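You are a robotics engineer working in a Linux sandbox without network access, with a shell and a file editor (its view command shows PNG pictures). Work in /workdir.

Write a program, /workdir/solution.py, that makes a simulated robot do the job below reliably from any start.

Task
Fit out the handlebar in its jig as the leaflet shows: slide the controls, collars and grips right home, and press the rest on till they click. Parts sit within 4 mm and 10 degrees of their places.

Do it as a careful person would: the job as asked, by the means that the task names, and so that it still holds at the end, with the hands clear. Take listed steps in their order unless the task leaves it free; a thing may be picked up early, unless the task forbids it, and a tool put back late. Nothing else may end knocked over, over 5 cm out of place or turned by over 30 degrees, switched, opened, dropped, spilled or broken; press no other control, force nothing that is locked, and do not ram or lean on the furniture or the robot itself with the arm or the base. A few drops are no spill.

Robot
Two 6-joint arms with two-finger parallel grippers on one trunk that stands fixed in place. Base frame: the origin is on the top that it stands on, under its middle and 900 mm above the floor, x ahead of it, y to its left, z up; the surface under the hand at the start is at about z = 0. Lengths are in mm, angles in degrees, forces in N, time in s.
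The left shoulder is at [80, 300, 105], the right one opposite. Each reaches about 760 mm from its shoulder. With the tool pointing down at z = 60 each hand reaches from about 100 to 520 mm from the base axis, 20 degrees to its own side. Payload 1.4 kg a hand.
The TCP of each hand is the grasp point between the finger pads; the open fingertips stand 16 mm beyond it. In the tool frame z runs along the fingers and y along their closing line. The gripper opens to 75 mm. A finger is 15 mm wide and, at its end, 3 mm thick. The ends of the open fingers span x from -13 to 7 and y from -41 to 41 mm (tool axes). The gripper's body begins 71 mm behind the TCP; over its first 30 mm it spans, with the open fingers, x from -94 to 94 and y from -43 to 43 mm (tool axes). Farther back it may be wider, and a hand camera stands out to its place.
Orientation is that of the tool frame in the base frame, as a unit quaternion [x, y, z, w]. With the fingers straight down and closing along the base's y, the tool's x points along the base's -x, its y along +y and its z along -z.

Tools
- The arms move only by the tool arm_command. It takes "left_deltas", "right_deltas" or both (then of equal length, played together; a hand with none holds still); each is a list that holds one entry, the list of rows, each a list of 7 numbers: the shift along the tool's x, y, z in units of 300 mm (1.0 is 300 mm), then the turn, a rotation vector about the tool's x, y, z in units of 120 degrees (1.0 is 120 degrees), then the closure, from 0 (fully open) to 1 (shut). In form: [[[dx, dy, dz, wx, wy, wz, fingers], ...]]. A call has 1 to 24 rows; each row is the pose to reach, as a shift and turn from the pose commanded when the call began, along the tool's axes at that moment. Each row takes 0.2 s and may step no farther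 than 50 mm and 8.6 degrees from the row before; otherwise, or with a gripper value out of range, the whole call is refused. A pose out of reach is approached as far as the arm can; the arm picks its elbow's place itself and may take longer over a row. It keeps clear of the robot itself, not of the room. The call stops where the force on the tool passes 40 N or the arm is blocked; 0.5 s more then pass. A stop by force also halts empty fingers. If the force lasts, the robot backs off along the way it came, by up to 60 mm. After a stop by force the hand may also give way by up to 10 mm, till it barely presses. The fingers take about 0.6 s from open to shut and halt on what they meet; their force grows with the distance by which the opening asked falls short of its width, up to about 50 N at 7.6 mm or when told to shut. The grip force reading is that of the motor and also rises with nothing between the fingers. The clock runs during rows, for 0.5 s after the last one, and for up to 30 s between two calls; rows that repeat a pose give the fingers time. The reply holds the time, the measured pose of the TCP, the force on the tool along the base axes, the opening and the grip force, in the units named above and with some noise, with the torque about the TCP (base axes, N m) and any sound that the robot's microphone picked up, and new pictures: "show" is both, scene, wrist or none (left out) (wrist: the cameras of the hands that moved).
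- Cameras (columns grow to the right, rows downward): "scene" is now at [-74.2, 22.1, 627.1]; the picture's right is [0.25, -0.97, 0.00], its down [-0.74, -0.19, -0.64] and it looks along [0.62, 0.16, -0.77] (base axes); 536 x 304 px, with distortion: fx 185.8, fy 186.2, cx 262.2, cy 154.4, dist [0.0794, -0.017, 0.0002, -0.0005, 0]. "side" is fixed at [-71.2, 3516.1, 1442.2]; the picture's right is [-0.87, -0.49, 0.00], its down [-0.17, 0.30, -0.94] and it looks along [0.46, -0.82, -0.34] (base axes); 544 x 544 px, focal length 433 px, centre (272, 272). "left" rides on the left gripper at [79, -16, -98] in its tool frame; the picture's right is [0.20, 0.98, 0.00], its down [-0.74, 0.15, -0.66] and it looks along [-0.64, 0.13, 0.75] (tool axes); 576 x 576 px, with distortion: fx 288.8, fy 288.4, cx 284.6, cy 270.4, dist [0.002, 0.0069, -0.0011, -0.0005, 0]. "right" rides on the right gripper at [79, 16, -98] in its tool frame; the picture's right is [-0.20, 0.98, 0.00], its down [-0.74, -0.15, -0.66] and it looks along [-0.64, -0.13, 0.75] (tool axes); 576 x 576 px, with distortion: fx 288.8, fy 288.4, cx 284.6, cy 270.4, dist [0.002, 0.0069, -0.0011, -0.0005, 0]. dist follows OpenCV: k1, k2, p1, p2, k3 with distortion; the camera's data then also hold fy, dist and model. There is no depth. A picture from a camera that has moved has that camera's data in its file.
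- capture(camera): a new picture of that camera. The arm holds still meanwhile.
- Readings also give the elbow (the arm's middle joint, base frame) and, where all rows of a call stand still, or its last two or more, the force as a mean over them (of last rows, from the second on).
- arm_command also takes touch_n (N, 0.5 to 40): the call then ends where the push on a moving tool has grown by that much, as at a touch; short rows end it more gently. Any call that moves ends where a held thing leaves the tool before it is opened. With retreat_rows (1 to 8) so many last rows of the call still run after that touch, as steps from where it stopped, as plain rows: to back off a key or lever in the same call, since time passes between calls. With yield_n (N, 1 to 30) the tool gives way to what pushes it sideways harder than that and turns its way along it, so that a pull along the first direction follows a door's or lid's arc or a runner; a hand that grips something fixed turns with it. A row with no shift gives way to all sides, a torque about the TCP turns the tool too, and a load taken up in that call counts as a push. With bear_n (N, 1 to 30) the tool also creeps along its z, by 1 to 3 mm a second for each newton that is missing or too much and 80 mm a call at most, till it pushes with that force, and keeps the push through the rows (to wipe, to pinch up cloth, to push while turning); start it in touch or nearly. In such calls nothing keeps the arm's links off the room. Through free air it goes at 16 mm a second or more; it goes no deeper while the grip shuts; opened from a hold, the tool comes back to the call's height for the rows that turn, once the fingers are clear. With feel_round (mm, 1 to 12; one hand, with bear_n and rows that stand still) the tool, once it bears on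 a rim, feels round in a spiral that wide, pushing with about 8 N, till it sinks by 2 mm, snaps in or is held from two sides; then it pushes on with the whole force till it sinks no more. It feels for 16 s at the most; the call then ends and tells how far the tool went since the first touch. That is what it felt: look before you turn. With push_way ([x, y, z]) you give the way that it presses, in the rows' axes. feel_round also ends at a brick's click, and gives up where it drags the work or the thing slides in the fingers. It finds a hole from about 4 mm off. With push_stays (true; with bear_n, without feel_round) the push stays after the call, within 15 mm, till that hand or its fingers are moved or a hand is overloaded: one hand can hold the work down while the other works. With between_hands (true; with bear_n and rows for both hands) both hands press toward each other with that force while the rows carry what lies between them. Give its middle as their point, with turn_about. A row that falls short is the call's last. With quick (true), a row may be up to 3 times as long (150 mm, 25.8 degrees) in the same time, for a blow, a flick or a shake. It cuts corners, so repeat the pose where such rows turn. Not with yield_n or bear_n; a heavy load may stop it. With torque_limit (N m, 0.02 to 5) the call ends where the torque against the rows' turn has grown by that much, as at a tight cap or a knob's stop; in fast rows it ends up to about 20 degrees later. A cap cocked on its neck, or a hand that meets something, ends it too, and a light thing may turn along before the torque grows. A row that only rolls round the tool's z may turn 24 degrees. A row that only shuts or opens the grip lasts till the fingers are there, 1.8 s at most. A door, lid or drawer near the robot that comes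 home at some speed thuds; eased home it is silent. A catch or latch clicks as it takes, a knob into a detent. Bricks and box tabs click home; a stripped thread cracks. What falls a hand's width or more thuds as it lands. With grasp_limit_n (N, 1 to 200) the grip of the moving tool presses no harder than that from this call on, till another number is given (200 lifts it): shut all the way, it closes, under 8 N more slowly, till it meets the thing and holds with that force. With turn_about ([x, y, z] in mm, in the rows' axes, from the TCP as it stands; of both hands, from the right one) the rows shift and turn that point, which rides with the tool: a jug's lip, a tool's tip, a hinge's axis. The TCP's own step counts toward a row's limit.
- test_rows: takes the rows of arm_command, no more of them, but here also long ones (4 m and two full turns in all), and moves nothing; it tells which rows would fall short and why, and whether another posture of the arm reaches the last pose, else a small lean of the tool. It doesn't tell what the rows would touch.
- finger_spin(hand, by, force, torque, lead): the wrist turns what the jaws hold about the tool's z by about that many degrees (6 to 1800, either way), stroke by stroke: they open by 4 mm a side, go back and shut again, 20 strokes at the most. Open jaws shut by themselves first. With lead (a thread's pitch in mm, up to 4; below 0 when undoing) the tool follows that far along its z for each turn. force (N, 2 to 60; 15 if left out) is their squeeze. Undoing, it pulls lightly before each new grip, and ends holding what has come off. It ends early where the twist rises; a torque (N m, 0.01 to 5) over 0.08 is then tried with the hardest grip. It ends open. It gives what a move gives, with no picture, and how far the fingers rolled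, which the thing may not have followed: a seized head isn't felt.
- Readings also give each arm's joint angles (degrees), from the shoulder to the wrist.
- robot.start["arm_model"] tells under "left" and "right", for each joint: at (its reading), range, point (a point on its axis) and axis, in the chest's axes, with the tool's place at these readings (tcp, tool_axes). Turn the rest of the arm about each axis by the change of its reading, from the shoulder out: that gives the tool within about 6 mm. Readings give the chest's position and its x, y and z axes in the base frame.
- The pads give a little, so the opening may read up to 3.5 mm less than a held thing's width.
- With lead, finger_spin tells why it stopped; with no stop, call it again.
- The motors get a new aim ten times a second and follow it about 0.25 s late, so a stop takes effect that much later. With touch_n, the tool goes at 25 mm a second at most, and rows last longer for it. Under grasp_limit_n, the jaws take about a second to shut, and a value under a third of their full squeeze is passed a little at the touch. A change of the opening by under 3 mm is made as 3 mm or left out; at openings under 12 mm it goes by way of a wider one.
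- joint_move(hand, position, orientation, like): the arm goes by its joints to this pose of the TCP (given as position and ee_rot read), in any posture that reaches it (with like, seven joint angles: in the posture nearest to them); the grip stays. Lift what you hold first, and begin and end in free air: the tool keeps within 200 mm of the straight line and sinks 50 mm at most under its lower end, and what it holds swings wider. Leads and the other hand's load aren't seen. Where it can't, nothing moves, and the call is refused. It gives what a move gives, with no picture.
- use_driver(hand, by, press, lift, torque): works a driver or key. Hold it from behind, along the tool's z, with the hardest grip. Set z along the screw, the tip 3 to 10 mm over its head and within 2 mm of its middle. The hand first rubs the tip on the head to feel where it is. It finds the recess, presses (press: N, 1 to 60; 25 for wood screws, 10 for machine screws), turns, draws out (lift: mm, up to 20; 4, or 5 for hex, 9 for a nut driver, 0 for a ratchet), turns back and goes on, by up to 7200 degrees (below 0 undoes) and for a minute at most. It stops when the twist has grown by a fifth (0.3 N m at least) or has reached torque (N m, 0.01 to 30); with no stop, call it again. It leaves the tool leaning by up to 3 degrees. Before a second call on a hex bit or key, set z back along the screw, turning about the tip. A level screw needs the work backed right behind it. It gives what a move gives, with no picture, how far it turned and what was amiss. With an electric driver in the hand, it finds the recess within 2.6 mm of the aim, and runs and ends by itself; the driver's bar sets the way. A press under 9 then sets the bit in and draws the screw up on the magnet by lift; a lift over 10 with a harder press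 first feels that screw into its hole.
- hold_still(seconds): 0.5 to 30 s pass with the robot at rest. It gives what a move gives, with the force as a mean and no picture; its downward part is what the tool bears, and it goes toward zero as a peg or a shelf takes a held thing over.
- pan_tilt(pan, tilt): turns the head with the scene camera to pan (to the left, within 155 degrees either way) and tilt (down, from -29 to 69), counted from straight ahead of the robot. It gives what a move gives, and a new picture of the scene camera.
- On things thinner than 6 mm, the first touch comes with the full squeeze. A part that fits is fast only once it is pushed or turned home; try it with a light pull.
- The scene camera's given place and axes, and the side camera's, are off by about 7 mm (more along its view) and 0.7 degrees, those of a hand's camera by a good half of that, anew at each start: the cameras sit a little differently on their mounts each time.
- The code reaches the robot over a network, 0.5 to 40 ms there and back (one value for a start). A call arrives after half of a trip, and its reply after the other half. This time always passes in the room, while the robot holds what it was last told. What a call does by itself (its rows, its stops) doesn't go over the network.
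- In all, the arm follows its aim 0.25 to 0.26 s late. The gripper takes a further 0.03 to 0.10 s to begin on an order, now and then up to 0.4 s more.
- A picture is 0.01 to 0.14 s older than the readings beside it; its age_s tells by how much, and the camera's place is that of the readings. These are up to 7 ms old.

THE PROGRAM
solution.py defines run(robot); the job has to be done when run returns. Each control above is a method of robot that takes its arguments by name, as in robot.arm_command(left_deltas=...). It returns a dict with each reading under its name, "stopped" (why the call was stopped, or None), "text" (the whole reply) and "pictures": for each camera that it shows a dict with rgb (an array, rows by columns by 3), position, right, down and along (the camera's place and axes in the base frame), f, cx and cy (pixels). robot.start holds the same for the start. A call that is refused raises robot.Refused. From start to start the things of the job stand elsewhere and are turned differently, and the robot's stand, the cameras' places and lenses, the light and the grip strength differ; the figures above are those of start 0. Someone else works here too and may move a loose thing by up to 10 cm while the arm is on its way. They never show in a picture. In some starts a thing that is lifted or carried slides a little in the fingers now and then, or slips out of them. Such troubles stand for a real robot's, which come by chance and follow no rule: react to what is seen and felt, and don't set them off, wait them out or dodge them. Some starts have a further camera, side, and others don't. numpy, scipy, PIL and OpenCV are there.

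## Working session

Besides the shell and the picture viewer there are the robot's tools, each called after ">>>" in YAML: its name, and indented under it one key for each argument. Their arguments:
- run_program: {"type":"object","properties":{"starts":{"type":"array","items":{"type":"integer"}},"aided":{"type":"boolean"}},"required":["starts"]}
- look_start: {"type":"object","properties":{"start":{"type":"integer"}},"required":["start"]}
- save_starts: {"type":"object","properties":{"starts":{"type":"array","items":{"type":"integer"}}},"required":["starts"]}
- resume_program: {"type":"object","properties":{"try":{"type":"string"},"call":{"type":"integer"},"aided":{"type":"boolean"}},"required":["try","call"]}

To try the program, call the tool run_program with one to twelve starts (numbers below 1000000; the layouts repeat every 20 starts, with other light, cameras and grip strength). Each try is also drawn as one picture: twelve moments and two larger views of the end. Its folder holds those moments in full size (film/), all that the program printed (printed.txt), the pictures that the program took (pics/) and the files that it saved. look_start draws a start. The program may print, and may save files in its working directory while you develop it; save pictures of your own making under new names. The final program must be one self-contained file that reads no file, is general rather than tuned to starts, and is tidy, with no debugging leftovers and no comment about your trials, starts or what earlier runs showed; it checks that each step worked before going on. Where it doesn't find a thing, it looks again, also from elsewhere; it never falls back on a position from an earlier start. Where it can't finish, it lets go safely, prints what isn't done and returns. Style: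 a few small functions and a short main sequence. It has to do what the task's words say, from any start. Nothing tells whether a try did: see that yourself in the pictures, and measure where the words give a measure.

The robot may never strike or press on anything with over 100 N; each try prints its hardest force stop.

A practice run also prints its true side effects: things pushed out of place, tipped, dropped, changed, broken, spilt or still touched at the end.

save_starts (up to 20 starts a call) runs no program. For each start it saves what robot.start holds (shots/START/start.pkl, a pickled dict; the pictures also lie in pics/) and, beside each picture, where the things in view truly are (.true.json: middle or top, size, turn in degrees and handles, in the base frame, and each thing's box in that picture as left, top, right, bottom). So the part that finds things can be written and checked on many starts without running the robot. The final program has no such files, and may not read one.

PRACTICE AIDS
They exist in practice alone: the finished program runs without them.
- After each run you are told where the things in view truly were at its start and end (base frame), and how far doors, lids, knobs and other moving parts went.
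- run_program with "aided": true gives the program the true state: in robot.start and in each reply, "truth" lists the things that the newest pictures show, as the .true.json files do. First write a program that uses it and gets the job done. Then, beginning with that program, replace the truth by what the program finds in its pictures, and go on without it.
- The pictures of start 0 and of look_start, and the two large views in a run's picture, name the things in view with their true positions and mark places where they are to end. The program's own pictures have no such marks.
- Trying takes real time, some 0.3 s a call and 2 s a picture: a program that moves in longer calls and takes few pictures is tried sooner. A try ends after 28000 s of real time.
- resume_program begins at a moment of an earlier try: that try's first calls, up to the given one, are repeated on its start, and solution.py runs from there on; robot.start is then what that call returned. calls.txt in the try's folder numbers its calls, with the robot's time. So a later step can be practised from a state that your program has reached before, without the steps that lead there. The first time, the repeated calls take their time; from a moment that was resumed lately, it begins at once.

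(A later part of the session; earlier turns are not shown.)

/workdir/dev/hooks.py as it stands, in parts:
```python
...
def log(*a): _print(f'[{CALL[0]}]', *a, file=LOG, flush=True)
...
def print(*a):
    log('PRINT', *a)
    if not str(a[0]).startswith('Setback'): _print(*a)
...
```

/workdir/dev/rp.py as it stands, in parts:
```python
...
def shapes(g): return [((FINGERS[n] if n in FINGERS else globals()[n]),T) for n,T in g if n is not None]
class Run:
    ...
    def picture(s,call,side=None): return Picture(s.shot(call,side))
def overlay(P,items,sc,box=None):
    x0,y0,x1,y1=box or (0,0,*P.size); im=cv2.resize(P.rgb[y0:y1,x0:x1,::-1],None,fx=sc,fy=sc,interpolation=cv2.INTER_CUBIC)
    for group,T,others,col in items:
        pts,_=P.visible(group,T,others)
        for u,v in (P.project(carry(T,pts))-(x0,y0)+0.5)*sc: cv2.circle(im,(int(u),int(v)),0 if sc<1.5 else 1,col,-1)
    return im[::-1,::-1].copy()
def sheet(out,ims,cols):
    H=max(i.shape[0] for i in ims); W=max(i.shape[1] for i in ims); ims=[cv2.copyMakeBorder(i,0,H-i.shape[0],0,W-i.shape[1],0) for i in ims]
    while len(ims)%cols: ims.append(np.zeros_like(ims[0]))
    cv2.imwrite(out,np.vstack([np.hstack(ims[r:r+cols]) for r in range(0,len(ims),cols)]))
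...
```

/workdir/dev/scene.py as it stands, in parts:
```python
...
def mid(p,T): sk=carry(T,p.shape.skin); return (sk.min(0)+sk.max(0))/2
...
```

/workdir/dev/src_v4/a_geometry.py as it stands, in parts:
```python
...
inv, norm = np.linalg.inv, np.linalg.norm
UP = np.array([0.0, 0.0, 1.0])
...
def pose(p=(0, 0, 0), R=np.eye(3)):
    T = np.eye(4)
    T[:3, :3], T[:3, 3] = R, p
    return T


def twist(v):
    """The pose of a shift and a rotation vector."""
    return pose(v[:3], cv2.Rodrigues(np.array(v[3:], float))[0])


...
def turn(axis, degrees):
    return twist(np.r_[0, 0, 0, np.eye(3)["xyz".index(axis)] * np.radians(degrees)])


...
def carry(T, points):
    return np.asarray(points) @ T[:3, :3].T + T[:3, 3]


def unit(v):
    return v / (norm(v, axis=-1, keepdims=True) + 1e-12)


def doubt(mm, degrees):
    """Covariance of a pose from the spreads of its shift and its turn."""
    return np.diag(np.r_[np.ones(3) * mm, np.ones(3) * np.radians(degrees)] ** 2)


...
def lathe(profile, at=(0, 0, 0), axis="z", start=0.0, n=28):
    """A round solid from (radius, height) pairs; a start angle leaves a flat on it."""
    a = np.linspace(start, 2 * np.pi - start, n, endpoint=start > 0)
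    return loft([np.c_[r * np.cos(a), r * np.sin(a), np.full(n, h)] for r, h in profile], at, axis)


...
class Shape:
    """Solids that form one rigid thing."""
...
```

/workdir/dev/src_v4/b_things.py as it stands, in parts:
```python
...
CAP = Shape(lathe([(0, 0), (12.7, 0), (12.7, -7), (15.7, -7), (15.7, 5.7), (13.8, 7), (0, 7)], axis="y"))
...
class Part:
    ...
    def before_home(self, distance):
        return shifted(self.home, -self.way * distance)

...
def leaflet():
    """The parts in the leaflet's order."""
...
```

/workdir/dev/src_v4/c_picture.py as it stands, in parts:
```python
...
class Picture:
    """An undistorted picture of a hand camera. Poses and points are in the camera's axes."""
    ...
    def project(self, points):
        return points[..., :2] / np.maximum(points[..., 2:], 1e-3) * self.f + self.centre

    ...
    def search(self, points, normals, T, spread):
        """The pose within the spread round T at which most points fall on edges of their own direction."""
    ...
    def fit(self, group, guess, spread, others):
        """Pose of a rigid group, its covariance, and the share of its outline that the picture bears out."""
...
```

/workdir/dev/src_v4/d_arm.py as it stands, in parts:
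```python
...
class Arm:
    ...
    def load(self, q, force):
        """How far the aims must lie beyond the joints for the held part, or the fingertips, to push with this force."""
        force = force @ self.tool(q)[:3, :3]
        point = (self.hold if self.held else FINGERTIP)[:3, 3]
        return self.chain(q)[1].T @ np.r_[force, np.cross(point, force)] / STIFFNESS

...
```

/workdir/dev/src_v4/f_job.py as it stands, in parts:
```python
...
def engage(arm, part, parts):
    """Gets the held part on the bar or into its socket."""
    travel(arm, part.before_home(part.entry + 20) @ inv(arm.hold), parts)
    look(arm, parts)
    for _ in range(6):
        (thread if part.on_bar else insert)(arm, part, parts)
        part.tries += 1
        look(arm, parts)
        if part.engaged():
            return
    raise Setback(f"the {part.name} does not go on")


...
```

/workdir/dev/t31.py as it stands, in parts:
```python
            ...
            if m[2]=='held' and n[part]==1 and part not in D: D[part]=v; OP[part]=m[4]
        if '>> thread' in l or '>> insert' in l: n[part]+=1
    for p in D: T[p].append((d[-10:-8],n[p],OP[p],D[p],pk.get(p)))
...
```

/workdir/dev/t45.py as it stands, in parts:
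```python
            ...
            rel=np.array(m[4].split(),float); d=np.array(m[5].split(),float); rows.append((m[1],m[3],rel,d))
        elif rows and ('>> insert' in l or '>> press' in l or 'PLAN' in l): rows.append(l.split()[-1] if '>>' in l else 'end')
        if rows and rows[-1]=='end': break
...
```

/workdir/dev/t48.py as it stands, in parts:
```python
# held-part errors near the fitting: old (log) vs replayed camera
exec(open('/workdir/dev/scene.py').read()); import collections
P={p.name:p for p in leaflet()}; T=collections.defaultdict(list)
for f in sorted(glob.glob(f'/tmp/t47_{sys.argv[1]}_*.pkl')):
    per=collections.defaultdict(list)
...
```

```bash
cd /workdir; export OMP_NUM_THREADS=1 OPENBLAS_NUM_THREADS=1; ls /tmp/t47_* 2>/dev/null | tr '\n' ' '
```

```text
/tmp/t47_all_017_start32.pkl /tmp/t47_all_017_start34.pkl /tmp/t47_all_017_start39.pkl /tmp/t47_all_017_start40.pkl /tmp/t47_all_017_start44.pkl /tmp/t47_all_017_start45.pkl /tmp/t47_all_017_start48.pkl /tmp/t47_all_017_start49.pkl /tmp/t47_all_017_start50.pkl /tmp/t47_all_017_start51.pkl 
```

```bash
cd /workdir; export OMP_NUM_THREADS=1 OPENBLAS_NUM_THREADS=1; cat > dev/t52.py <<'E'
# after each insert/thread: true shortfall vs new estimate split along / across the ray
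exec(open('/workdir/dev/scene.py').read()); import collections
P={p.name:p for p in leaflet()}; T=collections.defaultdict(list)
for f in sorted(glob.glob(f'/tmp/t47_{sys.argv[1]}_*.pkl')):
    name=f.split(sys.argv[1]+'_')[1][:-4]; L=open(f'/workdir/runs/{name}/log.txt').read().split('\n')
    ends=set(int(l[1:l.index(']')]) for l in L if '>> insert' in l or '>> thread' in l or '>> press' in l or '>> pick' in l or 'not go on' in l)
    for o in pickle.load(open(f,'rb')):
        e=o['e']
        if not e or e['tag']!='held' or o['opening']<5 or o['call'] not in ends: continue
        p=P[e['name']]; along=-e['rel'][:3]@p.way
        if not p.clicks or along>p.entry+5 or norm(e['rel'][:3])>14: continue
        Rp=twist(np.r_[0,0,0,np.radians(e['rel'][3:])])[:3,:3]@p.home[:3,:3]
        if p.round: 
            best=min(range(0,360,30),key=lambda s:norm((o['tool'][:3,3]-Rp@turn('z',s)[:3,:3]@e['tcp'])-(p.home[:3,3]+e['rel'][:3]))); Rp=Rp@turn('z',best)[:3,:3]
        est=pose(o['tool'][:3,3]-Rp@e['tcp'],Rp); true=e['true']-o['shift']-mid(p,p.home)
        miss=est[:3,3]-p.before_home(1.4)[:3,3]; ray=unit(est[:3,3]-o['camera'][:3,3]); side=unit(np.cross(ray,UP)); up=np.cross(side,ray)
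        T[p.name].append((-true@p.way,miss@ray,miss@side,miss@up,-(est[:3,3]-p.home[:3,3])@p.way,name[-2:]))
for k,v in T.items():
    print(k)
    for tag,sel in (('in ',[x for x in v if x[0]<3.3]),('out',[x for x in v if x[0]>=3.3])):
        print('  ',tag,' | '.join('%s %.0f: %.1f %.1f %.1f'%(x[5],*x[:4]) for x in sel[::1+len(sel)//14]))
E
python dev/t52.py all
```

```text
right end cap
   in  32 0: 1.5 0.6 1.5 | 39 1: 10.7 0.5 0.9 | 44 0: 3.0 0.1 1.3 | 48 1: 0.7 -0.6 0.7 | 50 1: -1.9 0.7 -1.5 | 50 -0: -2.5 0.5 -1.5 | 50 -0: -2.1 1.0 -0.8 | 50 -0: 1.6 1.1 -0.8 | 50 0: 1.4 1.2 -0.5
   out 34 8: -5.3 6.0 -4.4 | 34 8: -4.2 5.4 -6.6 | 48 6: -2.6 0.5 -3.9 | 51 4: 1.9 1.7 -0.5
left end cap
   in  32 1: 0.0 0.1 1.2 | 34 1: 1.0 0.4 1.1 | 39 1: -0.1 0.4 1.5 | 40 1: 0.6 -0.1 1.1 | 44 1: 0.9 0.2 0.9 | 45 1: 1.2 0.3 1.4 | 48 1: 2.7 0.1 0.4 | 49 1: 2.9 -0.6 1.4 | 51 2: 2.3 0.0 1.6
   out 
display
   in  32 1: 1.5 -0.3 -0.1 | 34 1: 1.0 0.0 -0.2 | 39 1: -0.7 -0.4 -0.1 | 40 1: 1.3 -0.1 -0.8 | 44 1: 0.3 -0.2 0.1 | 45 1: 0.6 -0.2 -0.2 | 48 1: 0.1 -0.1 -0.2 | 49 1: 1.1 0.5 0.1 | 51 1: -0.0 0.1 -0.0
   out 
cover
   in  32 2: 1.0 -0.7 0.1 | 34 2: 0.5 -0.7 -0.3 | 39 2: 0.6 -0.5 -0.2 | 40 2: 0.7 -0.3 -0.2 | 44 2: 0.6 -0.7 -0.3 | 45 2: 1.4 -0.1 0.3 | 48 2: 0.9 -0.1 0.3 | 49 2: 0.4 -0.1 -0.3 | 51 2: 0.5 -0.5 -0.2
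   out 49 6: -2.5 2.1 2.7
key
   in  32 1: 1.3 -0.2 -0.6 | 34 2: -0.2 0.8 -0.3 | 39 1: 4.1 -0.1 -0.0 | 40 1: 2.0 0.3 -0.7 | 44 1: 2.0 0.3 -0.4 | 45 1: 2.8 0.2 -0.8 | 51 2: 3.5 0.5 1.1
   out 40 6: -1.1 4.4 2.9 | 40 5: -8.3 6.1 -2.7 | 40 5: 1.7 -2.9 4.9 | 45 6: -6.9 11.3 -1.5 | 48 4: -1.0 0.7 1.6 | 49 4: -0.1 0.6 1.7
lamp
   in  32 2: 1.1 0.7 0.6 | 34 2: -0.6 0.9 0.8 | 34 1: -0.9 1.1 0.5 | 34 1: -0.8 0.4 0.1 | 34 1: -0.5 0.6 0.4 | 34 2: -0.2 0.8 0.8 | 34 1: -0.6 0.9 0.4 | 39 2: 0.4 0.9 1.2 | 40 2: 1.2 0.5 0.5 | 44 1: 1.1 0.8 0.4 | 45 2: 1.3 0.8 0.7 | 48 2: 1.3 0.4 0.7 | 49 1: 1.8 0.1 0.7
   out 49 5: 1.1 5.4 4.5 | 49 5: -6.0 4.3 -0.2
right signal
   in  32 -0: 1.0 0.6 -0.8 | 34 1: 0.2 -0.4 0.3 | 39 1: 1.9 -0.2 0.3 | 40 1: 2.8 -0.2 -0.1 | 44 1: 0.2 1.0 -0.1 | 45 1: 1.0 0.8 -0.3 | 48 1: 1.6 0.4 -0.0 | 49 1: 1.6 0.3 -0.2
   out 39 5: -2.6 0.8 -0.1
left signal
   in  32 -0: 2.9 6.4 -0.3 | 39 2: 2.0 0.0 -0.5 | 40 1: 2.0 -3.2 -1.1 | 44 2: -2.4 -0.9 0.8 | 44 2: -2.2 -0.3 0.2 | 44 3: -2.5 -0.5 1.2 | 44 2: -2.2 -0.8 0.1 | 44 2: -2.5 -2.1 -0.0 | 44 2: -2.4 -1.0 -0.0 | 48 1: -2.3 -6.6 -2.3 | 48 2: 0.1 -3.7 -0.6 | 48 1: 1.6 -0.0 0.0 | 49 1: 1.4 -3.6 -0.4 | 49 1: 3.0 -0.3 -0.2
   out 39 5: 0.8 4.5 2.8 | 39 5: 0.1 3.9 2.5 | 44 7: 12.6 -2.0 -5.9 | 45 5: -7.5 2.4 -1.3 | 45 5: -5.8 2.1 -0.6 | 45 5: -4.8 2.0 -0.2 | 45 5: -8.0 2.7 -1.9 | 45 5: -1.3 1.8 1.8 | 48 4: -0.1 -4.7 1.8 | 49 5: -5.5 11.3 0.2
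```

```bash
cd /workdir; cat > dev/t53.py <<'E'
# pick errors (true-est) from hover to lift
import re,sys,glob,numpy as np
for part in sys.argv[2:]:
    print(part)
    for d in sorted(glob.glob(f'/workdir/runs/{sys.argv[1]}*/log.txt')):
        out=[]; on=False
        for l in open(d):
            if 'PLAN '+part in l and not out: on=True; out.append(re.search(r'lean (\d+)',l)[1])
            m=re.match(r'\[(\d+)\] (held|seen) (.*) q (.*) rel .* true-est \[(.*)\]',l)
            if on and m and m[3]==part:
                out.append(m[2][0]+('j' if 'j' in m[4] else ' ')+'%4.1f %4.1f %4.1f'%tuple(map(float,m[5].split())))
                if sum(o[0]=='h' for o in out)==2: break
        if out: print('  ',d.split('/')[3][-2:],'|'.join(out))
E
python dev/t53.py 017 "right end cap" key "left signal"
```

```text
right end cap
   32 30|sj-0.7 -2.8  0.3|s -0.4 -1.2 -0.1|s  0.1  0.0  0.0|s -0.6  0.1 -0.2|h -0.1 -0.0  0.1|hj 1.8 -1.2 -0.0
   34 30|sj-0.5 -1.4 -0.1|s -0.1 -0.2 -0.3|s  0.6  0.8 -0.1|s -0.2  1.3 -0.3|hj-3.4  2.5 -1.7|hj 0.6  1.1 -0.5
   39 30|s -2.1 -6.4 -0.4|s -0.5 -6.3 -1.4|s -0.8 -7.0 -2.0|s -1.2 -7.5 -1.1|h  0.5 -6.7 -1.2|h  0.7 -5.9 -1.7
   40 30|s -2.8 -1.8 -0.2|s -2.6 -0.6 -1.1|s -2.2  0.1 -1.0|s -2.4  0.2 -0.9|hj 0.7  0.2 -0.6|h -0.1 -0.8  0.7
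   44 30|sj-0.9 -1.4  0.1|s -0.4 -0.8 -0.5|s -1.2  0.1 -1.0|h -1.2 -0.2 -0.4|h -1.0 -0.7  1.6
   45 30|s -1.7 -1.3  0.3|s -0.8 -0.4  0.1|s -1.2  0.3  0.0|h -0.8  0.0 -0.0|h -0.5 -0.9  1.3
   46 30|s  0.2 -1.9  0.1|s  0.4 -1.7 -0.5|h  0.3 -2.0  0.3|h  0.1 -1.5  0.8
   48 30|s  0.1  1.1  0.1|s  1.0  2.1  0.1|s  0.6  2.4 -0.2|s  0.8  2.4 -0.1|hj 0.6  1.6 -0.7|hj 0.5  0.5 -1.0
   49 30|sj-0.1 -1.1 -0.3|s  0.6 -0.4 -0.9|s  0.3  0.3 -1.5|s  0.3  1.3 -1.2|hj 1.0 -0.2 -0.7|hj-0.3 -1.1  0.7
   50 30|sj 1.0  0.1 -0.2|s  2.6  0.6 -0.0|s  2.8  0.7 -0.6|hj-0.3  0.6 -0.5|hj 0.5  0.2  1.0
   51 30|s -1.3 -3.5 -0.8|s -0.7 -4.2 -1.7|s -1.0 -6.1 -1.5|h  1.0 -5.8 -1.2|hj 0.4 -5.3 -1.1
key
   32 20|s -0.7  0.7  0.8|s -0.3  1.4  1.2|h -1.7  1.7 -0.4|hj-0.7  0.1 -0.1
   34 20|s -1.9  1.1  0.8|s -1.1  1.0  1.1|h -2.0  1.4 -1.0|hj-3.0  0.8  0.5
   39 20|s -2.7 -2.5  0.6|s -2.4 -1.6  0.7|s -2.1 -1.1  0.5|h -2.6 -2.4 -0.9|hj-2.7 -0.4  1.1
   40 20|s -2.2 -0.1  0.7|s -3.1 -0.6  0.5|h -3.0  0.8 -0.8|hj-1.7 -0.1  1.0
   44 20|s -1.2  1.3  0.8|s -1.0  1.0  0.8|s -1.4  2.9  1.0|h -2.5  1.6 -1.2|hj-0.8  0.6  0.4
   45 20|s -1.5  1.0  0.7|s -2.1  0.8  0.6|h -3.2  1.5  0.0|hj-1.5 -0.0  1.6
   48 20|s -0.3  2.1  0.8|s -0.1  1.6  0.7|h -0.7  2.2 -0.7|hj-0.8 -0.3  0.2
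   49 20|s -1.0  2.0  0.8|s -0.2  0.8  0.7|h -0.9  1.7 -0.9|hj-1.3 -0.2  0.5
   51 20|s -2.0 -0.6  0.6|s -2.9 -0.4  0.2|h -3.8 -0.9 -1.1|hj-4.6 -0.5  1.0
left signal
   32 30|s -0.3  1.9  0.6|s  0.3  1.7  1.0|s  0.6 -0.6  1.4|h -1.0  0.9  0.4|h  2.5 -2.4 -1.7
   34 30|s -2.2  1.6  0.6|s -2.0  0.5  1.2|h -3.5  1.4  0.2|h -0.9 -0.7 -0.8
   39 30|s  0.5  1.7  0.2|s  0.4 -0.0  1.5|s  0.0  0.6  1.5|h -1.4  0.6 -1.2|hj 0.0 -1.0 -0.2
   40 30|s -1.8 -0.9  0.4|s -1.9 -1.5  1.3|s -2.8 -2.6  1.1|s -2.5 -2.2  1.4|h -4.0 -1.8 -0.4|h  2.1 -4.4  0.4
   44 30|s -3.2  1.3  0.0|s -2.2 -0.6  1.8|s -2.1 -0.7  1.5|h -2.6 -0.3  0.2|h  1.9 -4.3  0.3
   45 30|s -2.0  2.0  0.2|s -2.1  2.3  1.8|s -0.5  0.5  1.7|s -1.4 -0.0  1.3|h -2.8  1.0  0.5|hj-1.6 -0.3  0.8
   48 30|s -1.2  2.9  0.5|s -0.6  3.1  1.1|s -0.5  2.9  1.2|h -1.8  1.3 -0.7|h  1.9 -2.8  0.1
   49 30|s -1.6  2.2  0.3|s -1.6  1.2  1.2|s -1.0  0.4  1.4|h -2.7  1.4 -0.9|h  1.7 -3.2  0.0
```

```bash
cd /workdir; export OMP_NUM_THREADS=1; for s in 39 51 48; do grep -A6 "PLAN right end cap" runs/017_start$s/log.txt | grep -E "seen|held" | cut -c1-40 | tr '\n' ';'; echo; done
```

```text
[353] seen right end cap q 75 rel [  -7.;[356] seen right end cap q 66 rel [  -9.;[358] seen right end cap q 63 rel [  -9.;[360] seen right end cap q 62 rel [  -8.;
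[277] seen right end cap q 82 rel [  -8.;[280] seen right end cap q 70 rel [  -9.;[282] seen right end cap q 72 rel [  -9.;
[297] seen right end cap q 76 rel [ -10.;[300] seen right end cap q 82 rel [ -11.;[302] seen right end cap q 83 rel [ -10.;[304] seen right end cap q 84 rel [ -10.;[307] held right end cap q j70 80 85 rel;[309] held right end cap q j71 88 89 rel;
```

```bash
cd /workdir; export OMP_NUM_THREADS=1; python dev/rp.py dev/o.png 3 3 -f 017_start39:353:200,90,340,230 :360:210,140,350,280 :363 017_start48:297:200,90,340,230 :304:210,140,350,280 :307
```

```text
Traceback (most recent call last):
  File "/workdir/dev/rp.py", line 35, in <module>
    im=overlay(R.picture(call),items,float(a[1]),box); cv2.putText(im,f'{name[-2:]}:{call}',(3,14),0,0.5,(0,255,255),1); ims.append(im)
               ~~~~~~~~~^^^^^^
  File "/workdir/dev/rp.py", line 16, in picture
    def picture(s,call,side=None): return Picture(s.shot(call,side))
                                                  ~~~~~~^^^^^^^^^^^
  File "/workdir/dev/rp.py", line 15, in shot
    side=side or s.side[call]; return dict(s.rec[call-1][2]['pictures'][side],rgb=cv2.imread(s.files[call,side])[...,::-1].copy())
                 ~~~~~~^^^^^^
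KeyError: 363
```

View /workdir/dev/o.png

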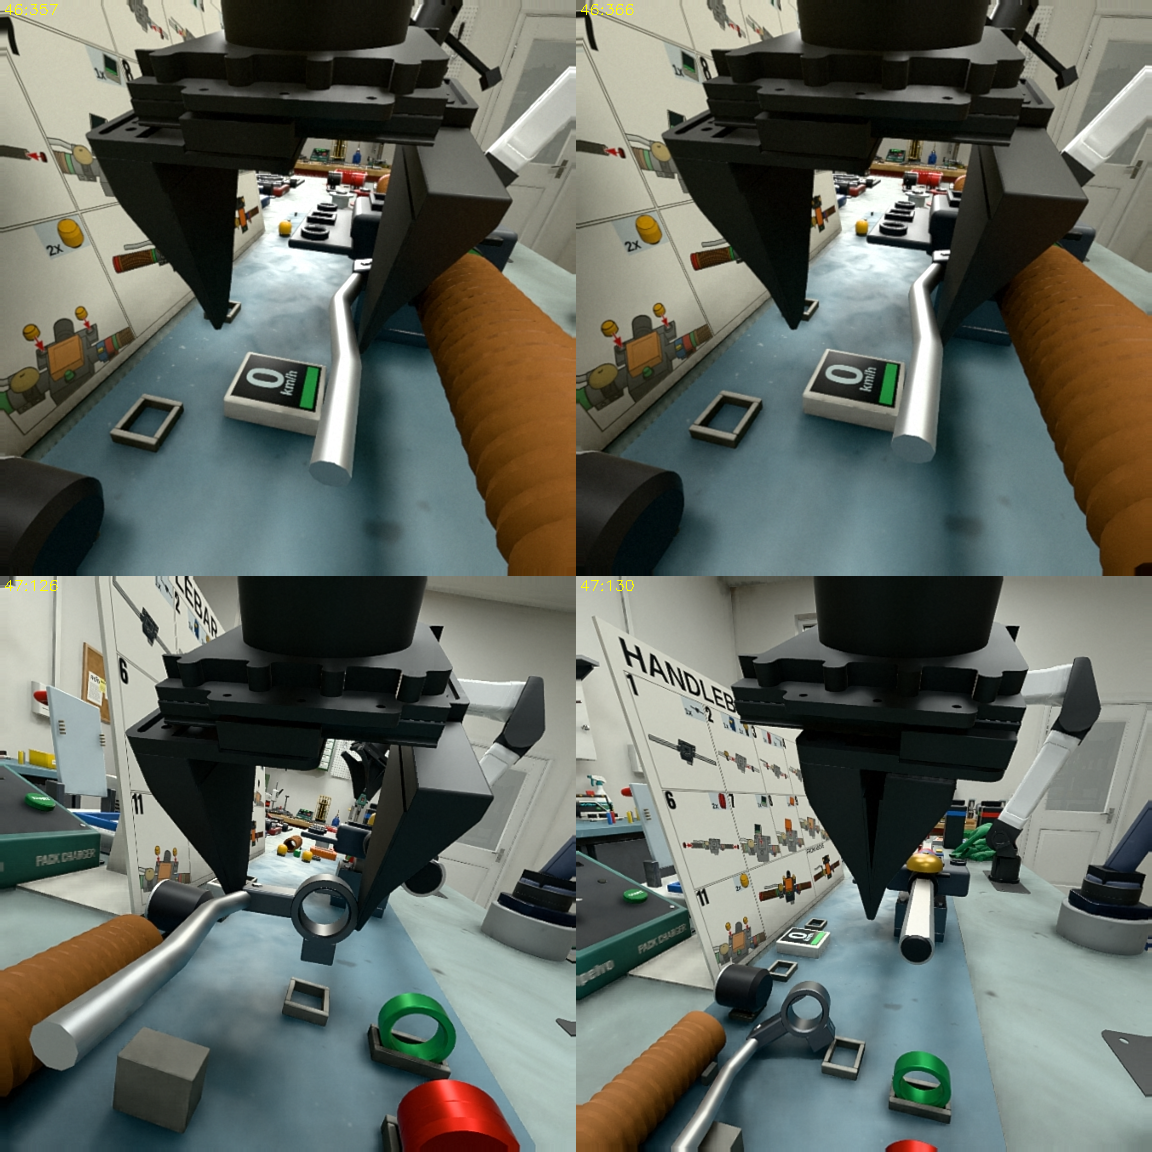

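```bash
cd /workdir; export OMP_NUM_THREADS=1; python - <<'E'
exec(open('/workdir/dev/rp.py').read().split("if __name__")[0])
ims=[]
for name,calls in (('017_start39',(353,360)),('017_start51',(282,)),('017_start48',(304,))):
    R=Run(name)
    for c in calls:
        f=[f for f in R.fits if f['call']==c and f['group'][0][0]=='CAP'][-1]; P=R.picture(c)
        u,v=P.project(f['out'][0][:3,3]).astype(int); box=(u-55,v-55,u+55,v+55)
        ims.append(overlay(P,[(shapes(f['group']),f['out'][0],shapes(f['others']),(0,255,255))],4,box))
sheet('dev/o2.png',ims,2)
E
```

```text
(no output)
```

View /workdir/dev/o2.png

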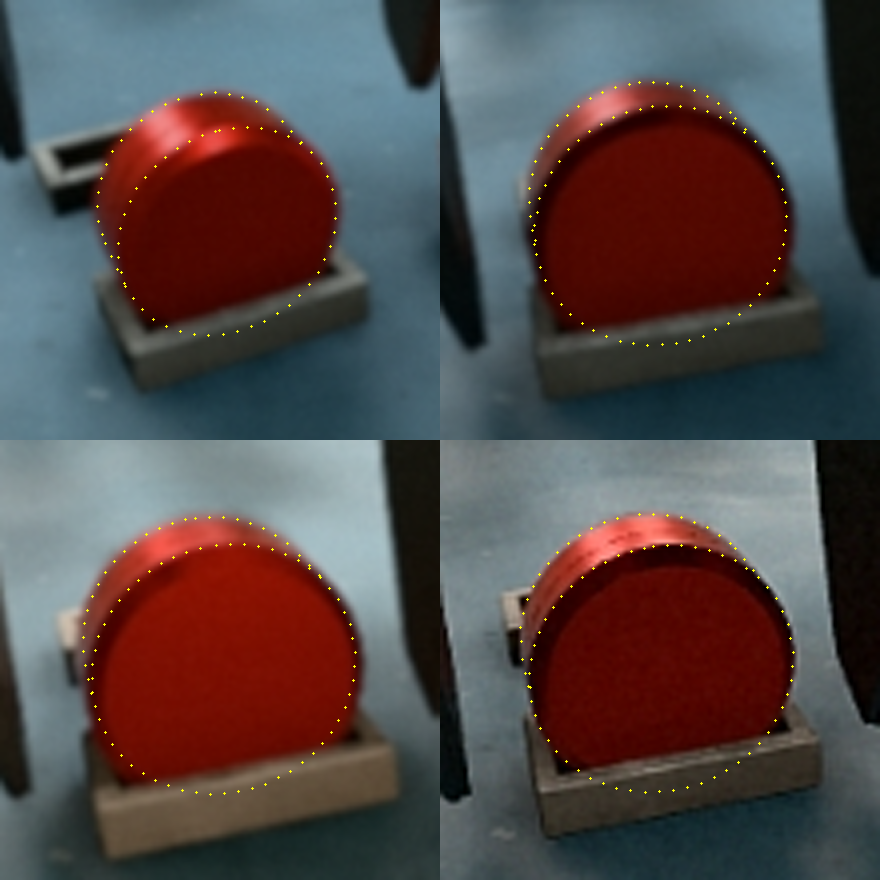

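```bash
cd /workdir; export OMP_NUM_THREADS=1 OPENBLAS_NUM_THREADS=1; cat > dev/t54.py <<'E'
# along-ray error of free-depth fits of held parts, by tone curve
exec(open('/workdir/dev/scene.py').read()); import collections
def toned(P,gamma):
    P.tone=cv2.GaussianBlur((P.rgb.astype(np.float32)+10)**gamma,(0,0),0.7); P.gamma=gamma
    P.gx,P.gy=cv2.Scharr(P.tone,-1,1,0)/32,cv2.Scharr(P.tone,-1,0,1)/32
def nearest_edges(self, pixels, normals, reach):
    steps = np.arange(-np.ceil(reach) - 1, np.ceil(reach) + 1.5)
    places = (pixels[:, None] + steps[:, None] * normals[:, None]).astype(np.float32)
    gx, gy, tone = (cv2.remap(g, places, None, cv2.INTER_LINEAR) for g in (self.gx, self.gy, self.tone))
    k=0.5/self.gamma*tone.mean(1,keepdims=True)**(0.5/self.gamma-1); gx,gy=gx*k,gy*k
    a, b = normals.T[..., None, None]
    strength = np.maximum(norm(gx * a + gy * b, axis=2) - norm(gx * b - gy * a, axis=2), 0)
    before, here, after = strength[:, :-2], strength[:, 1:-1], strength[:, 2:]
    offset = steps[1:-1] + np.clip((before - after) / np.minimum(2 * (before - 2 * here + after), -1e-9), -1, 1)
    merit = ((here >= before) & (here > after)) * np.sqrt(here) * np.exp(-(offset / reach) ** 2)
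    best = np.arange(len(pixels)), merit.argmax(1)
    return offset[best], here[best] * (merit[best] > 0)
Picture.nearest_edges=nearest_edges; Picture.search=lambda s,p,n,T,sp:T
if __name__=='__main__':
  G=[float(a) for a in sys.argv[1].split(',')]
  P={p.name:p for p in leaflet()}; T=collections.defaultdict(list)
  for f in sorted(glob.glob('/tmp/t47_all_*.pkl')):
    R=Run(f.split('all_')[1][:-4]); per=collections.defaultdict(list)
    for o in pickle.load(open(f,'rb')):
        e=o['e']
        if not e or e['tag']!='held' or o['opening']<5 or o['quality']<0.5: continue
        p=P[e['name']]; along=-e['rel'][:3]@p.way
        if p.soft or not (p.entry+2<along<p.entry+25 and norm(np.cross(e['rel'][:3],p.way))<10) or len(per[p.name])>2: continue
        ff=[x for x in R.fits if x['call']==o['call'] and x['group'][0][0]!='JIG'][-2]; pic=R.picture(o['call']); row=[]
        for g in G:
            toned(pic,g); X=ff['out'][0]
            for _ in range(2): X,_,q=pic.fit(shapes(ff['group']),X,doubt(8,0.5 if p.round else 1.5),shapes(ff['others']))
            est=o['camera']@X; row.append(((e['true']-o['shift']-mid(p,est))@unit(est[:3,3]-o['camera'][:3,3]),q*100))
        per[p.name].append(row)
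    for k,v in per.items():
        if v: T[k].append(np.mean(v,0))
  for k,v in T.items():
    v=np.array(v); print('%-13s'%k,len(v),' | '.join('%4.1f sd %3.1f q%d'%(v[:,i,0].mean(),v[:,i,0].std(),v[:,i,1].mean()) for i in range(len(G))))
E
time python dev/t54.py 0.5,1,1.5,2.2
```

```text
/workdir/dev/t54.py:10: RuntimeWarning: divide by zero encountered in power
  k=0.5/self.gamma*tone.mean(1,keepdims=True)**(0.5/self.gamma-1); gx,gy=gx*k,gy*k
/workdir/dev/t54.py:10: RuntimeWarning: invalid value encountered in multiply
  k=0.5/self.gamma*tone.mean(1,keepdims=True)**(0.5/self.gamma-1); gx,gy=gx*k,gy*k
numpy/linalg/_linalg.py:2431: RuntimeWarning: invalid value encountered in det
  r = _umath_linalg.det(a, signature=signature)
Traceback (most recent call last):
  File "/workdir/dev/t54.py", line 32, in <module>
    for _ in range(2): X,_,q=pic.fit(shapes(ff['group']),X,doubt(8,0.5 if p.round else 1.5),shapes(ff['others']))
                             ~~~~~~~^^^^^^^^^^^^^^^^^^^^^^^^^^^^^^^^^^^^^^^^^^^^^^^^^^^^^^^^^^^^^^^^^^^^^^^^^^^^^
  File "<string>", line 454, in fit
  File "<string>", line 35, in between
  File "scipy/spatial/transform/_rotation.pyx", line 1159, in scipy.spatial.transform._rotation.Rotation.from_matrix
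numpy.linalg.LinAlgError: SVD did not converge

real	1m23.651s
user	1m19.865s
sys	0m1.102s
```

```bash
cd /workdir; export OMP_NUM_THREADS=1 OPENBLAS_NUM_THREADS=1; sed -i 's/tone.mean(1,keepdims=True)\*\*/(tone.mean(1,keepdims=True)+1)**/' dev/t54.py; time python dev/t54.py 0.5,1,1.5,2.2
```

```text
light switch  10  2.1 sd 1.0 q71 |  2.0 sd 1.1 q71 |  1.9 sd 1.1 q70 |  1.9 sd 1.1 q67
bell          10  1.1 sd 0.6 q71 |  1.6 sd 0.5 q73 |  2.0 sd 0.4 q73 |  2.3 sd 0.4 q71
throttle      10  1.7 sd 0.8 q64 |  1.6 sd 0.8 q66 |  1.5 sd 0.9 q65 |  1.5 sd 0.8 q63
brake lever   10 -0.2 sd 0.7 q70 | -0.3 sd 0.6 q69 | -0.3 sd 0.6 q68 | -0.3 sd 0.6 q67
right collar  10 -0.8 sd 1.3 q77 | -0.4 sd 1.2 q77 | -0.0 sd 1.2 q76 |  0.6 sd 1.1 q74
left collar   9 -0.8 sd 0.9 q75 | -0.3 sd 0.9 q75 |  0.1 sd 0.9 q73 |  0.7 sd 0.9 q72
right end cap 10 -0.3 sd 2.5 q80 |  0.3 sd 2.3 q78 |  0.9 sd 2.3 q76 |  1.3 sd 2.2 q74
left end cap  9 -0.9 sd 0.9 q80 | -0.5 sd 0.9 q78 | -0.2 sd 1.0 q77 |  0.1 sd 0.9 q76
display       9 -0.1 sd 0.7 q72 | -0.4 sd 0.7 q72 | -0.6 sd 0.7 q72 | -0.9 sd 0.7 q72
cover         9 -0.6 sd 0.2 q88 | -0.7 sd 0.3 q89 | -0.7 sd 0.3 q89 | -0.8 sd 0.3 q88
key           9 -0.0 sd 0.4 q71 | -0.3 sd 0.7 q71 | -0.4 sd 0.7 q72 | -0.8 sd 1.0 q71
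lamp          8 -1.3 sd 0.6 q85 | -0.8 sd 0.5 q82 | -0.4 sd 0.3 q80 | -0.1 sd 0.3 q77
right signal  8 -0.2 sd 2.2 q79 | -0.6 sd 1.5 q78 | -1.0 sd 1.2 q77 | -1.5 sd 1.0 q77
left signal   8 -5.9 sd 1.4 q74 | -5.0 sd 1.3 q75 | -4.3 sd 1.3 q77 | -3.9 sd 1.4 q77
real	1m27.304s
user	1m24.935s
sys	0m1.032s
```

```bash
cd /workdir; export OMP_NUM_THREADS=1 OPENBLAS_NUM_THREADS=1; python dev/t48.py all; python - <<'E'
exec(open('/workdir/dev/scene.py').read())
ims=[]
for s in (32,39,44,48):
    R=Run(f'017_start{s}'); O_=[o for o in pickle.load(open(f'/tmp/t47_all_017_start{s}.pkl','rb')) if o['e'] and o['e']['tag']=='held']
    for nm in ('right signal','left signal'):
        c=[o['call'] for o in O_ if o['e']['name']==nm][2]
        f=[f for f in R.fits if f['call']==c and f['group'][0][0]=='SIGNAL'][-2]; P=R.picture(c)
        u,v=P.project(carry(f['out'][0],(0,0,11))).astype(int); box=(u-45,v-45,u+45,v+45)
        ims.append(overlay(P,[(shapes(f['group']),f['out'][0],shapes(f['others']),(255,0,255))],3.3,box))
sheet('dev/o2.png',ims[::2]+ims[1::2],4)
E
```

```text
light switch  10 old -0.5  1.4 -0.6 sd  0.4  1.2  0.5 in  0.2  0.3  0.3 | new -0.6  1.2 -0.5 sd  0.4  1.2  0.6 in  0.2  0.3  0.3 q 60 n 220
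bell          10 old -0.4 -0.7 -0.8 sd  0.4  0.4  0.6 in  0.2  0.4  0.1 | new -0.4 -0.8 -1.0 sd  0.4  0.4  0.6 in  0.2  0.4  0.1 q 58 n 286
throttle      10 old -0.7  0.4 -0.0 sd  0.7  0.7  0.4 in  0.2  0.3  0.4 | new -0.7  0.5 -0.2 sd  0.6  1.0  0.5 in  0.2  0.3  0.4 q 51 n 267
brake lever   10 old -0.1  0.1  1.1 sd  0.8  0.4  0.5 in  0.3  0.4  0.4 | new -0.2  0.2  1.2 sd  0.6  0.5  0.6 in  0.3  0.4  0.4 q 54 n 270
right collar  10 old  0.4  0.1  0.3 sd  0.9  0.5  0.5 in  0.2  0.4  0.2 | new  0.3  0.0  0.3 sd  1.0  0.5  0.4 in  0.2  0.3  0.2 q 62 n 280
left collar   10 old -1.6  0.5  0.2 sd  1.2  0.7  0.3 in  0.2  0.3  0.3 | new -1.5  0.8  0.3 sd  1.3  1.6  0.6 in  0.3  0.3  0.3 q 47 n 234
right grip    10 old -0.0 -0.2  1.1 sd  0.7  0.7  0.5 in  0.2  0.4  0.3 | new  0.4 -0.2 -0.1 sd  1.0  0.4  0.5 in  0.2  0.3  0.3 q 60 n 216
left grip     10 old -1.0 -0.2  0.4 sd  0.8  0.5  0.7 in  0.6  0.6  0.2 | new -0.6  0.4  0.3 sd  0.3  0.6  0.5 in  0.3  0.7  0.4 q 53 n 249
right end cap 10 old  1.0 -0.1  0.3 sd  1.9  2.6  0.8 in  0.4  0.5  0.3 | new -0.2 -0.8  0.4 sd  0.5  3.3  1.1 in  0.4  0.6  0.3 q 53 n 245
left end cap  9 old  0.0  0.5  0.6 sd  1.6  0.6  0.4 in  0.3  0.4  0.3 | new -0.3  0.9 -0.5 sd  0.8  0.9  0.6 in  0.2  0.4  0.2 q 48 n 281
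display       9 old  0.2  0.1 -0.5 sd  0.3  0.8  0.5 in  0.2  0.3  0.2 | new  0.3  0.5 -0.1 sd  0.3  0.7  0.4 in  0.3  0.3  0.2 q 52 n 733
cover         9 old -0.3  0.1  0.4 sd  0.3  0.3  0.7 in  0.1  0.1  0.2 | new -0.5  0.0  0.8 sd  0.3  0.3  0.3 in  0.1  0.1  0.1 q 56 n 818
key           9 old -2.2  0.4  1.8 sd  1.0  0.3  0.6 in  0.5  0.3  0.5 | new -1.3  0.1  1.1 sd  1.0  0.2  0.6 in  0.3  0.2  0.2 q 63 n 902
lamp          8 old  0.5  0.8 -0.1 sd  0.3  0.9  0.6 in  0.3  0.4  0.3 | new  0.8  1.0  0.6 sd  0.2  1.0  0.6 in  0.3  0.3  0.3 q 71 n 931
right signal  8 old -0.1 -0.4  0.2 sd  0.5  0.4  0.6 in  0.3  0.3  0.4 | new -0.2 -1.0  1.1 sd  0.5  0.3  0.6 in  0.5  0.3  0.3 q 63 n 838
left signal   8 old  0.2 -1.1  0.0 sd  0.9  1.1  1.0 in  0.9  1.5  1.5 | new -0.3 -0.9  1.5 sd  1.1  1.8  0.7 in  1.0  1.6  0.6 q 67 n 951
```

View /workdir/dev/o2.png

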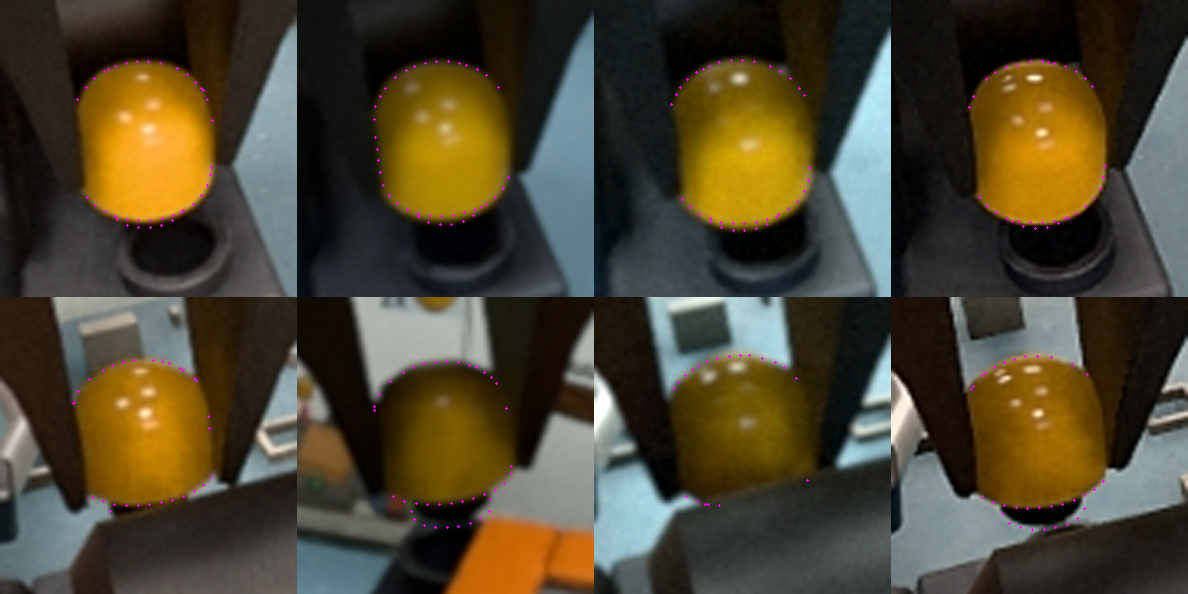

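```bash
cd /workdir; export OMP_NUM_THREADS=1 OPENBLAS_NUM_THREADS=1; python - <<'E'
exec(open('/workdir/dev/scene.py').read())
ims=[]
for s in (39,51,48,32):
    R=Run(f'017_start{s}'); O_=[o for o in pickle.load(open(f'/tmp/t47_all_017_start{s}.pkl','rb')) if o['e'] and o['e']['tag']=='held' and o['e']['name']=='right end cap']
    for o in O_[:4]:
        f=[f for f in R.fits if f['call']==o['call'] and f['group'][0][0]=='CAP'][-2]
        print(s,o['call'],'cam',o['camera'][:3,3],'moved',o['camera'][:3,3]-o['before'][:3,3],'q%.2f'%o['quality'],'cap in cam',f['out'][0][:3,3],'true',carry(inv(o['camera']),o['e']['true']),'op',o['opening'])
    o=O_[2]; f=[f for f in R.fits if f['call']==o['call'] and f['group'][0][0]=='CAP'][-2]; P=R.picture(o['call'])
    u,v=P.project(f['out'][0][:3,3]).astype(int); box=(u-60,v-60,u+60,v+60)
    ims.append(overlay(P,[(shapes(f['group']),f['out'][0],shapes(f['others']),(0,255,255))],4,box))
sheet('dev/o2.png',ims,2)
E
```

```text
39 365 cam [ -21.1 -450.3  -13.6] moved [ 2.3  2.9 -0. ] q0.59 cap in cam [  3.8  -3.  147. ] true [  3.2  -5.4 138.9] op 33.8
39 369 cam [ -19.2 -450.    -7. ] moved [-0.6  1.4 -0.7] q0.68 cap in cam [  3.3  -4.6 146.9] true [  1.9  -6.6 138.3] op 30.8
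39 375 cam [ -16.5 -364.6   54.4] moved [-1.7  1.5  1.4] q0.57 cap in cam [  3.4  -4.5 146.9] true [  1.6  -6.8 136.5] op 30.8
39 377 cam [ -14.6 -351.9   52.6] moved [ 0.2 -0.3 -0.9] q0.52 cap in cam [  3.5  -4.6 146.8] true [  2.4  -5.7 136.6] op 30.8
51 287 cam [ -28.  -444.5  -13.1] moved [ 0.9 -0.   0.3] q0.59 cap in cam [ -0.2  -6.6 140.2] true [ -1.5  -7.4 134.4] op 33.6
51 293 cam [ -16.2 -363.7   49.8] moved [0. 0. 0.] q0.42 cap in cam [ -0.5  -8.6 140.1] true [ -0.9  -8.4 134.5] op 30.7
51 295 cam [ -17.2 -347.9   53.8] moved [1.6 1.2 1.9] q0.58 cap in cam [ -0.6  -8.8 140.1] true [  0.6 -11.9 133.6] op 30.7
51 297 cam [ -18.3 -343.7   65.5] moved [ 1.1 -1.5  0.1] q0.60 cap in cam [ -1.  -10.2 140.3] true [  2.7  -9.  135.2] op 30.7
48 307 cam [ -31.3 -450.3   24.3] moved [0.3 0.4 0.4] q0.72 cap in cam [ -0.5 -13.5 140.5] true [ -0.8 -13.9 142.4] op 31.0
48 309 cam [ -18.3 -362.2   57.1] moved [1.5 0.2 0.6] q0.65 cap in cam [ -0.5 -13.5 140.6] true [ -0.4 -14.3 141.1] op 31.0
48 311 cam [ -18.6 -349.6   56. ] moved [ 0.3 -0.1  0.2] q0.66 cap in cam [ -0.5 -13.5 140.6] true [ -0.3 -14.3 140.9] op 31.0
48 313 cam [ -18.5 -351.1   54.9] moved [-0.3  0.1 -0.2] q0.66 cap in cam [ -0.6 -13.5 140.7] true [ -0.3 -14.2 141.7] op 31.0
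32 313 cam [ -30.  -452.6   19.6] moved [0.2 0.1 0.1] q0.66 cap in cam [  1.3  -5.9 143. ] true [  0.7  -6.3 142.8] op 30.9
32 315 cam [ -16.5 -367.    55.3] moved [ 0.5 -0.   1. ] q0.57 cap in cam [  1.3  -6.  143.1] true [  0.9  -6.8 142.1] op 30.9
32 317 cam [ -15.3 -354.7   52.8] moved [ 0.7 -0.3  0.3] q0.65 cap in cam [  1.3  -6.  143.1] true [  1.5  -6.4 142.4] op 30.9
32 319 cam [ -15.3 -354.5   52.9] moved [-0.6 -0.2 -0. ] q0.58 cap in cam [  1.3  -6.  143.1] true [  1.5  -6.  143.2] op 30.9
```

View /workdir/dev/o2.png

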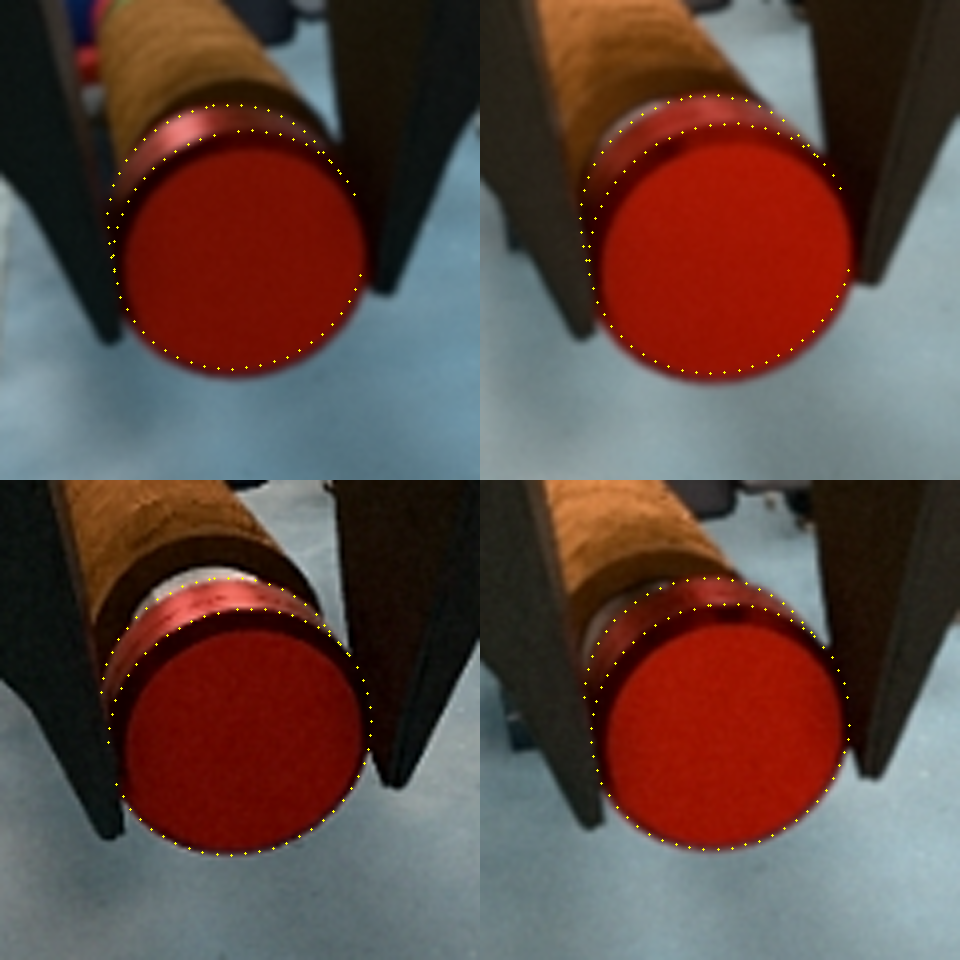

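```bash
cd /workdir; export OMP_NUM_THREADS=1 OPENBLAS_NUM_THREADS=1; cat > dev/t55.py <<'E'
exec(open('/workdir/dev/scene.py').read()); import collections
def cap(r,rf,d):
    S=Shape(lathe([(0, 0), (12.7, 0), (12.7, -7), (r, -7), (r, 7-d), (rf, 7), (0, 7)], axis="y")); S.sharp=S.normals[S.sides].prod(1).sum(1)<0.85; return S
V=[CAP,cap(15.7,13.8,1.3),cap(15.8,14,1.5),cap(15.9,14,2)]
for nm in ('right end cap','left end cap'):
  rows=[]
  for f in sorted(glob.glob('/tmp/t47_all_*.pkl')):
    R=Run(f.split('all_')[1][:-4]); O_=[o for o in pickle.load(open(f,'rb')) if o['e'] and o['e']['name']==nm and o['opening']>5]
    if not O_: continue
    S=[o for o in O_ if o['e']['tag']=='seen' and o['e']['rel'][2]<-40]; H=[o for o in O_ if o['e']['tag']=='held' and o['e']['rel'][2]>-10][1]; row=[]
    for S_ in V:
        for o,sp in ((S[0],None),(S[-1],None),(H,doubt(4,1.5))):
            ff=[x for x in R.fits if x['call']==o['call'] and x['group'][0][0]=='CAP'][0]; pic=R.picture(o['call'])
            X,_,q=pic.fit([(S_,np.eye(4))],ff['guess'],ff['spread'] if sp is None else sp,shapes(ff['others'])); est=o['camera']@X
            row.append(((o['e']['true']-o['shift']-est[:3,3])@unit(est[:3,3]-o['camera'][:3,3]),q*100))
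    rows.append(row); print(f[-6:-4],' | '.join(' '.join('%4.1f'%x[0] for x in row[i:i+3]) for i in range(0,len(row),3)))
  A=np.array(rows); print(nm,'mean',A[...,0].mean(0),'\n  sd',A[...,0].std(0),'\n  q',A[...,1].mean(0))
E
time python dev/t55.py
```

```text
32 -2.3  0.2 -9.1 | -1.7  0.0 -0.0 | -2.0 -0.1 -0.4 | -2.2 -0.2 -0.3
34 -0.8  1.6  0.5 | -0.2  1.6  1.0 | -1.0  1.6  0.6 | -1.2  1.1  0.6
39 -4.4 -5.0 -13.5 | -3.5 -4.1 -3.9 | -4.0 -4.8 -4.2 | -4.1 -4.9 -4.1
40 -2.1  0.1  0.0 | -1.5  0.8  0.8 | -2.2  0.7  0.1 | -2.3  0.4  0.2
44 -1.3  0.9 -2.1 | -0.7  0.4 -1.3 | -0.8 -0.1 -1.1 | -1.0 -0.3 -1.3
45 -1.0 -0.2 -10.2 | -0.7 -0.4 -0.2 | -0.8 -0.2 -0.3 | -0.5 -0.7 -0.2
48  1.0  2.0 -0.2 |  0.9  2.2  0.3 |  0.7  1.8 -0.2 |  0.6  1.9 -0.1
49 -1.8  0.9 -0.8 | -0.9  1.0 -0.1 | -1.2  0.9 -0.7 | -1.5  0.8 -0.6
50  6.5  7.2  5.9 |  6.6  7.7  6.6 |  6.4  7.7  6.0 |  6.3  7.5  6.3
51 -3.2 -5.0 -8.4 | -2.8 -2.5 -0.1 | -3.2 -3.6 -0.6 | -3.0 -3.9 -0.5
right end cap mean [-0.9  0.3 -3.8 -0.5  0.7  0.3 -0.8  0.4 -0.1 -0.9  0.2  0. ] 
  sd [2.8 3.3 5.8 2.6 3.  2.5 2.7 3.2 2.4 2.7 3.2 2.4] 
  q [79.1 77.2 78.5 67.9 69.  69.4 68.3 70.3 72.1 72.1 70.2 74.1]
32  1.5  1.7  0.3 |  1.5  2.2  1.5 |  1.7  1.8  1.2 |  2.1  1.6  1.2
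34  1.5  1.5 -0.5 |  2.0  1.7  0.6 |  1.7  1.5  0.0 |  2.1  1.5  0.1
39  1.6  0.7 -0.3 |  1.6  1.1  1.2 |  1.8  0.7  0.9 |  2.0  0.8  1.0
40  0.0  0.4 -1.0 |  0.1  0.8 -0.4 |  0.1  0.4 -0.4 |  0.4  0.3 -0.2
44 -0.5 -0.7 -0.0 | -0.4 -0.3  1.7 | -0.5 -0.7  0.9 | -0.4 -0.7  1.0
45  0.4 -0.1 -1.2 |  0.3  0.5 -0.3 |  0.7  0.1 -0.4 |  0.9 -0.1  0.1
48 -0.2  0.7 -2.0 | -0.1  0.8 -0.2 | -0.4  0.7 -1.0 |  0.0  0.6 -1.0
49  0.5  0.3 -0.8 |  0.9  0.6  0.0 |  2.0  0.2  0.1 |  2.5  0.2  0.3
51 -0.1 -1.4 -3.6 | -0.2 -1.0 -3.0 | -0.4 -1.3 -3.1 | -0.3 -1.6 -2.9
left end cap mean [ 0.5  0.3 -1.   0.6  0.7  0.1  0.7  0.4 -0.2  1.   0.3 -0. ] 
  sd [0.8 0.9 1.1 0.8 0.9 1.3 1.  0.9 1.2 1.1 1.  1.2] 
  q [73.9 80.5 80.4 65.2 65.7 71.6 63.9 68.3 77.3 70.9 71.6 81.6]
real	0m30.122s
user	0m27.950s
sys	0m1.413s
```

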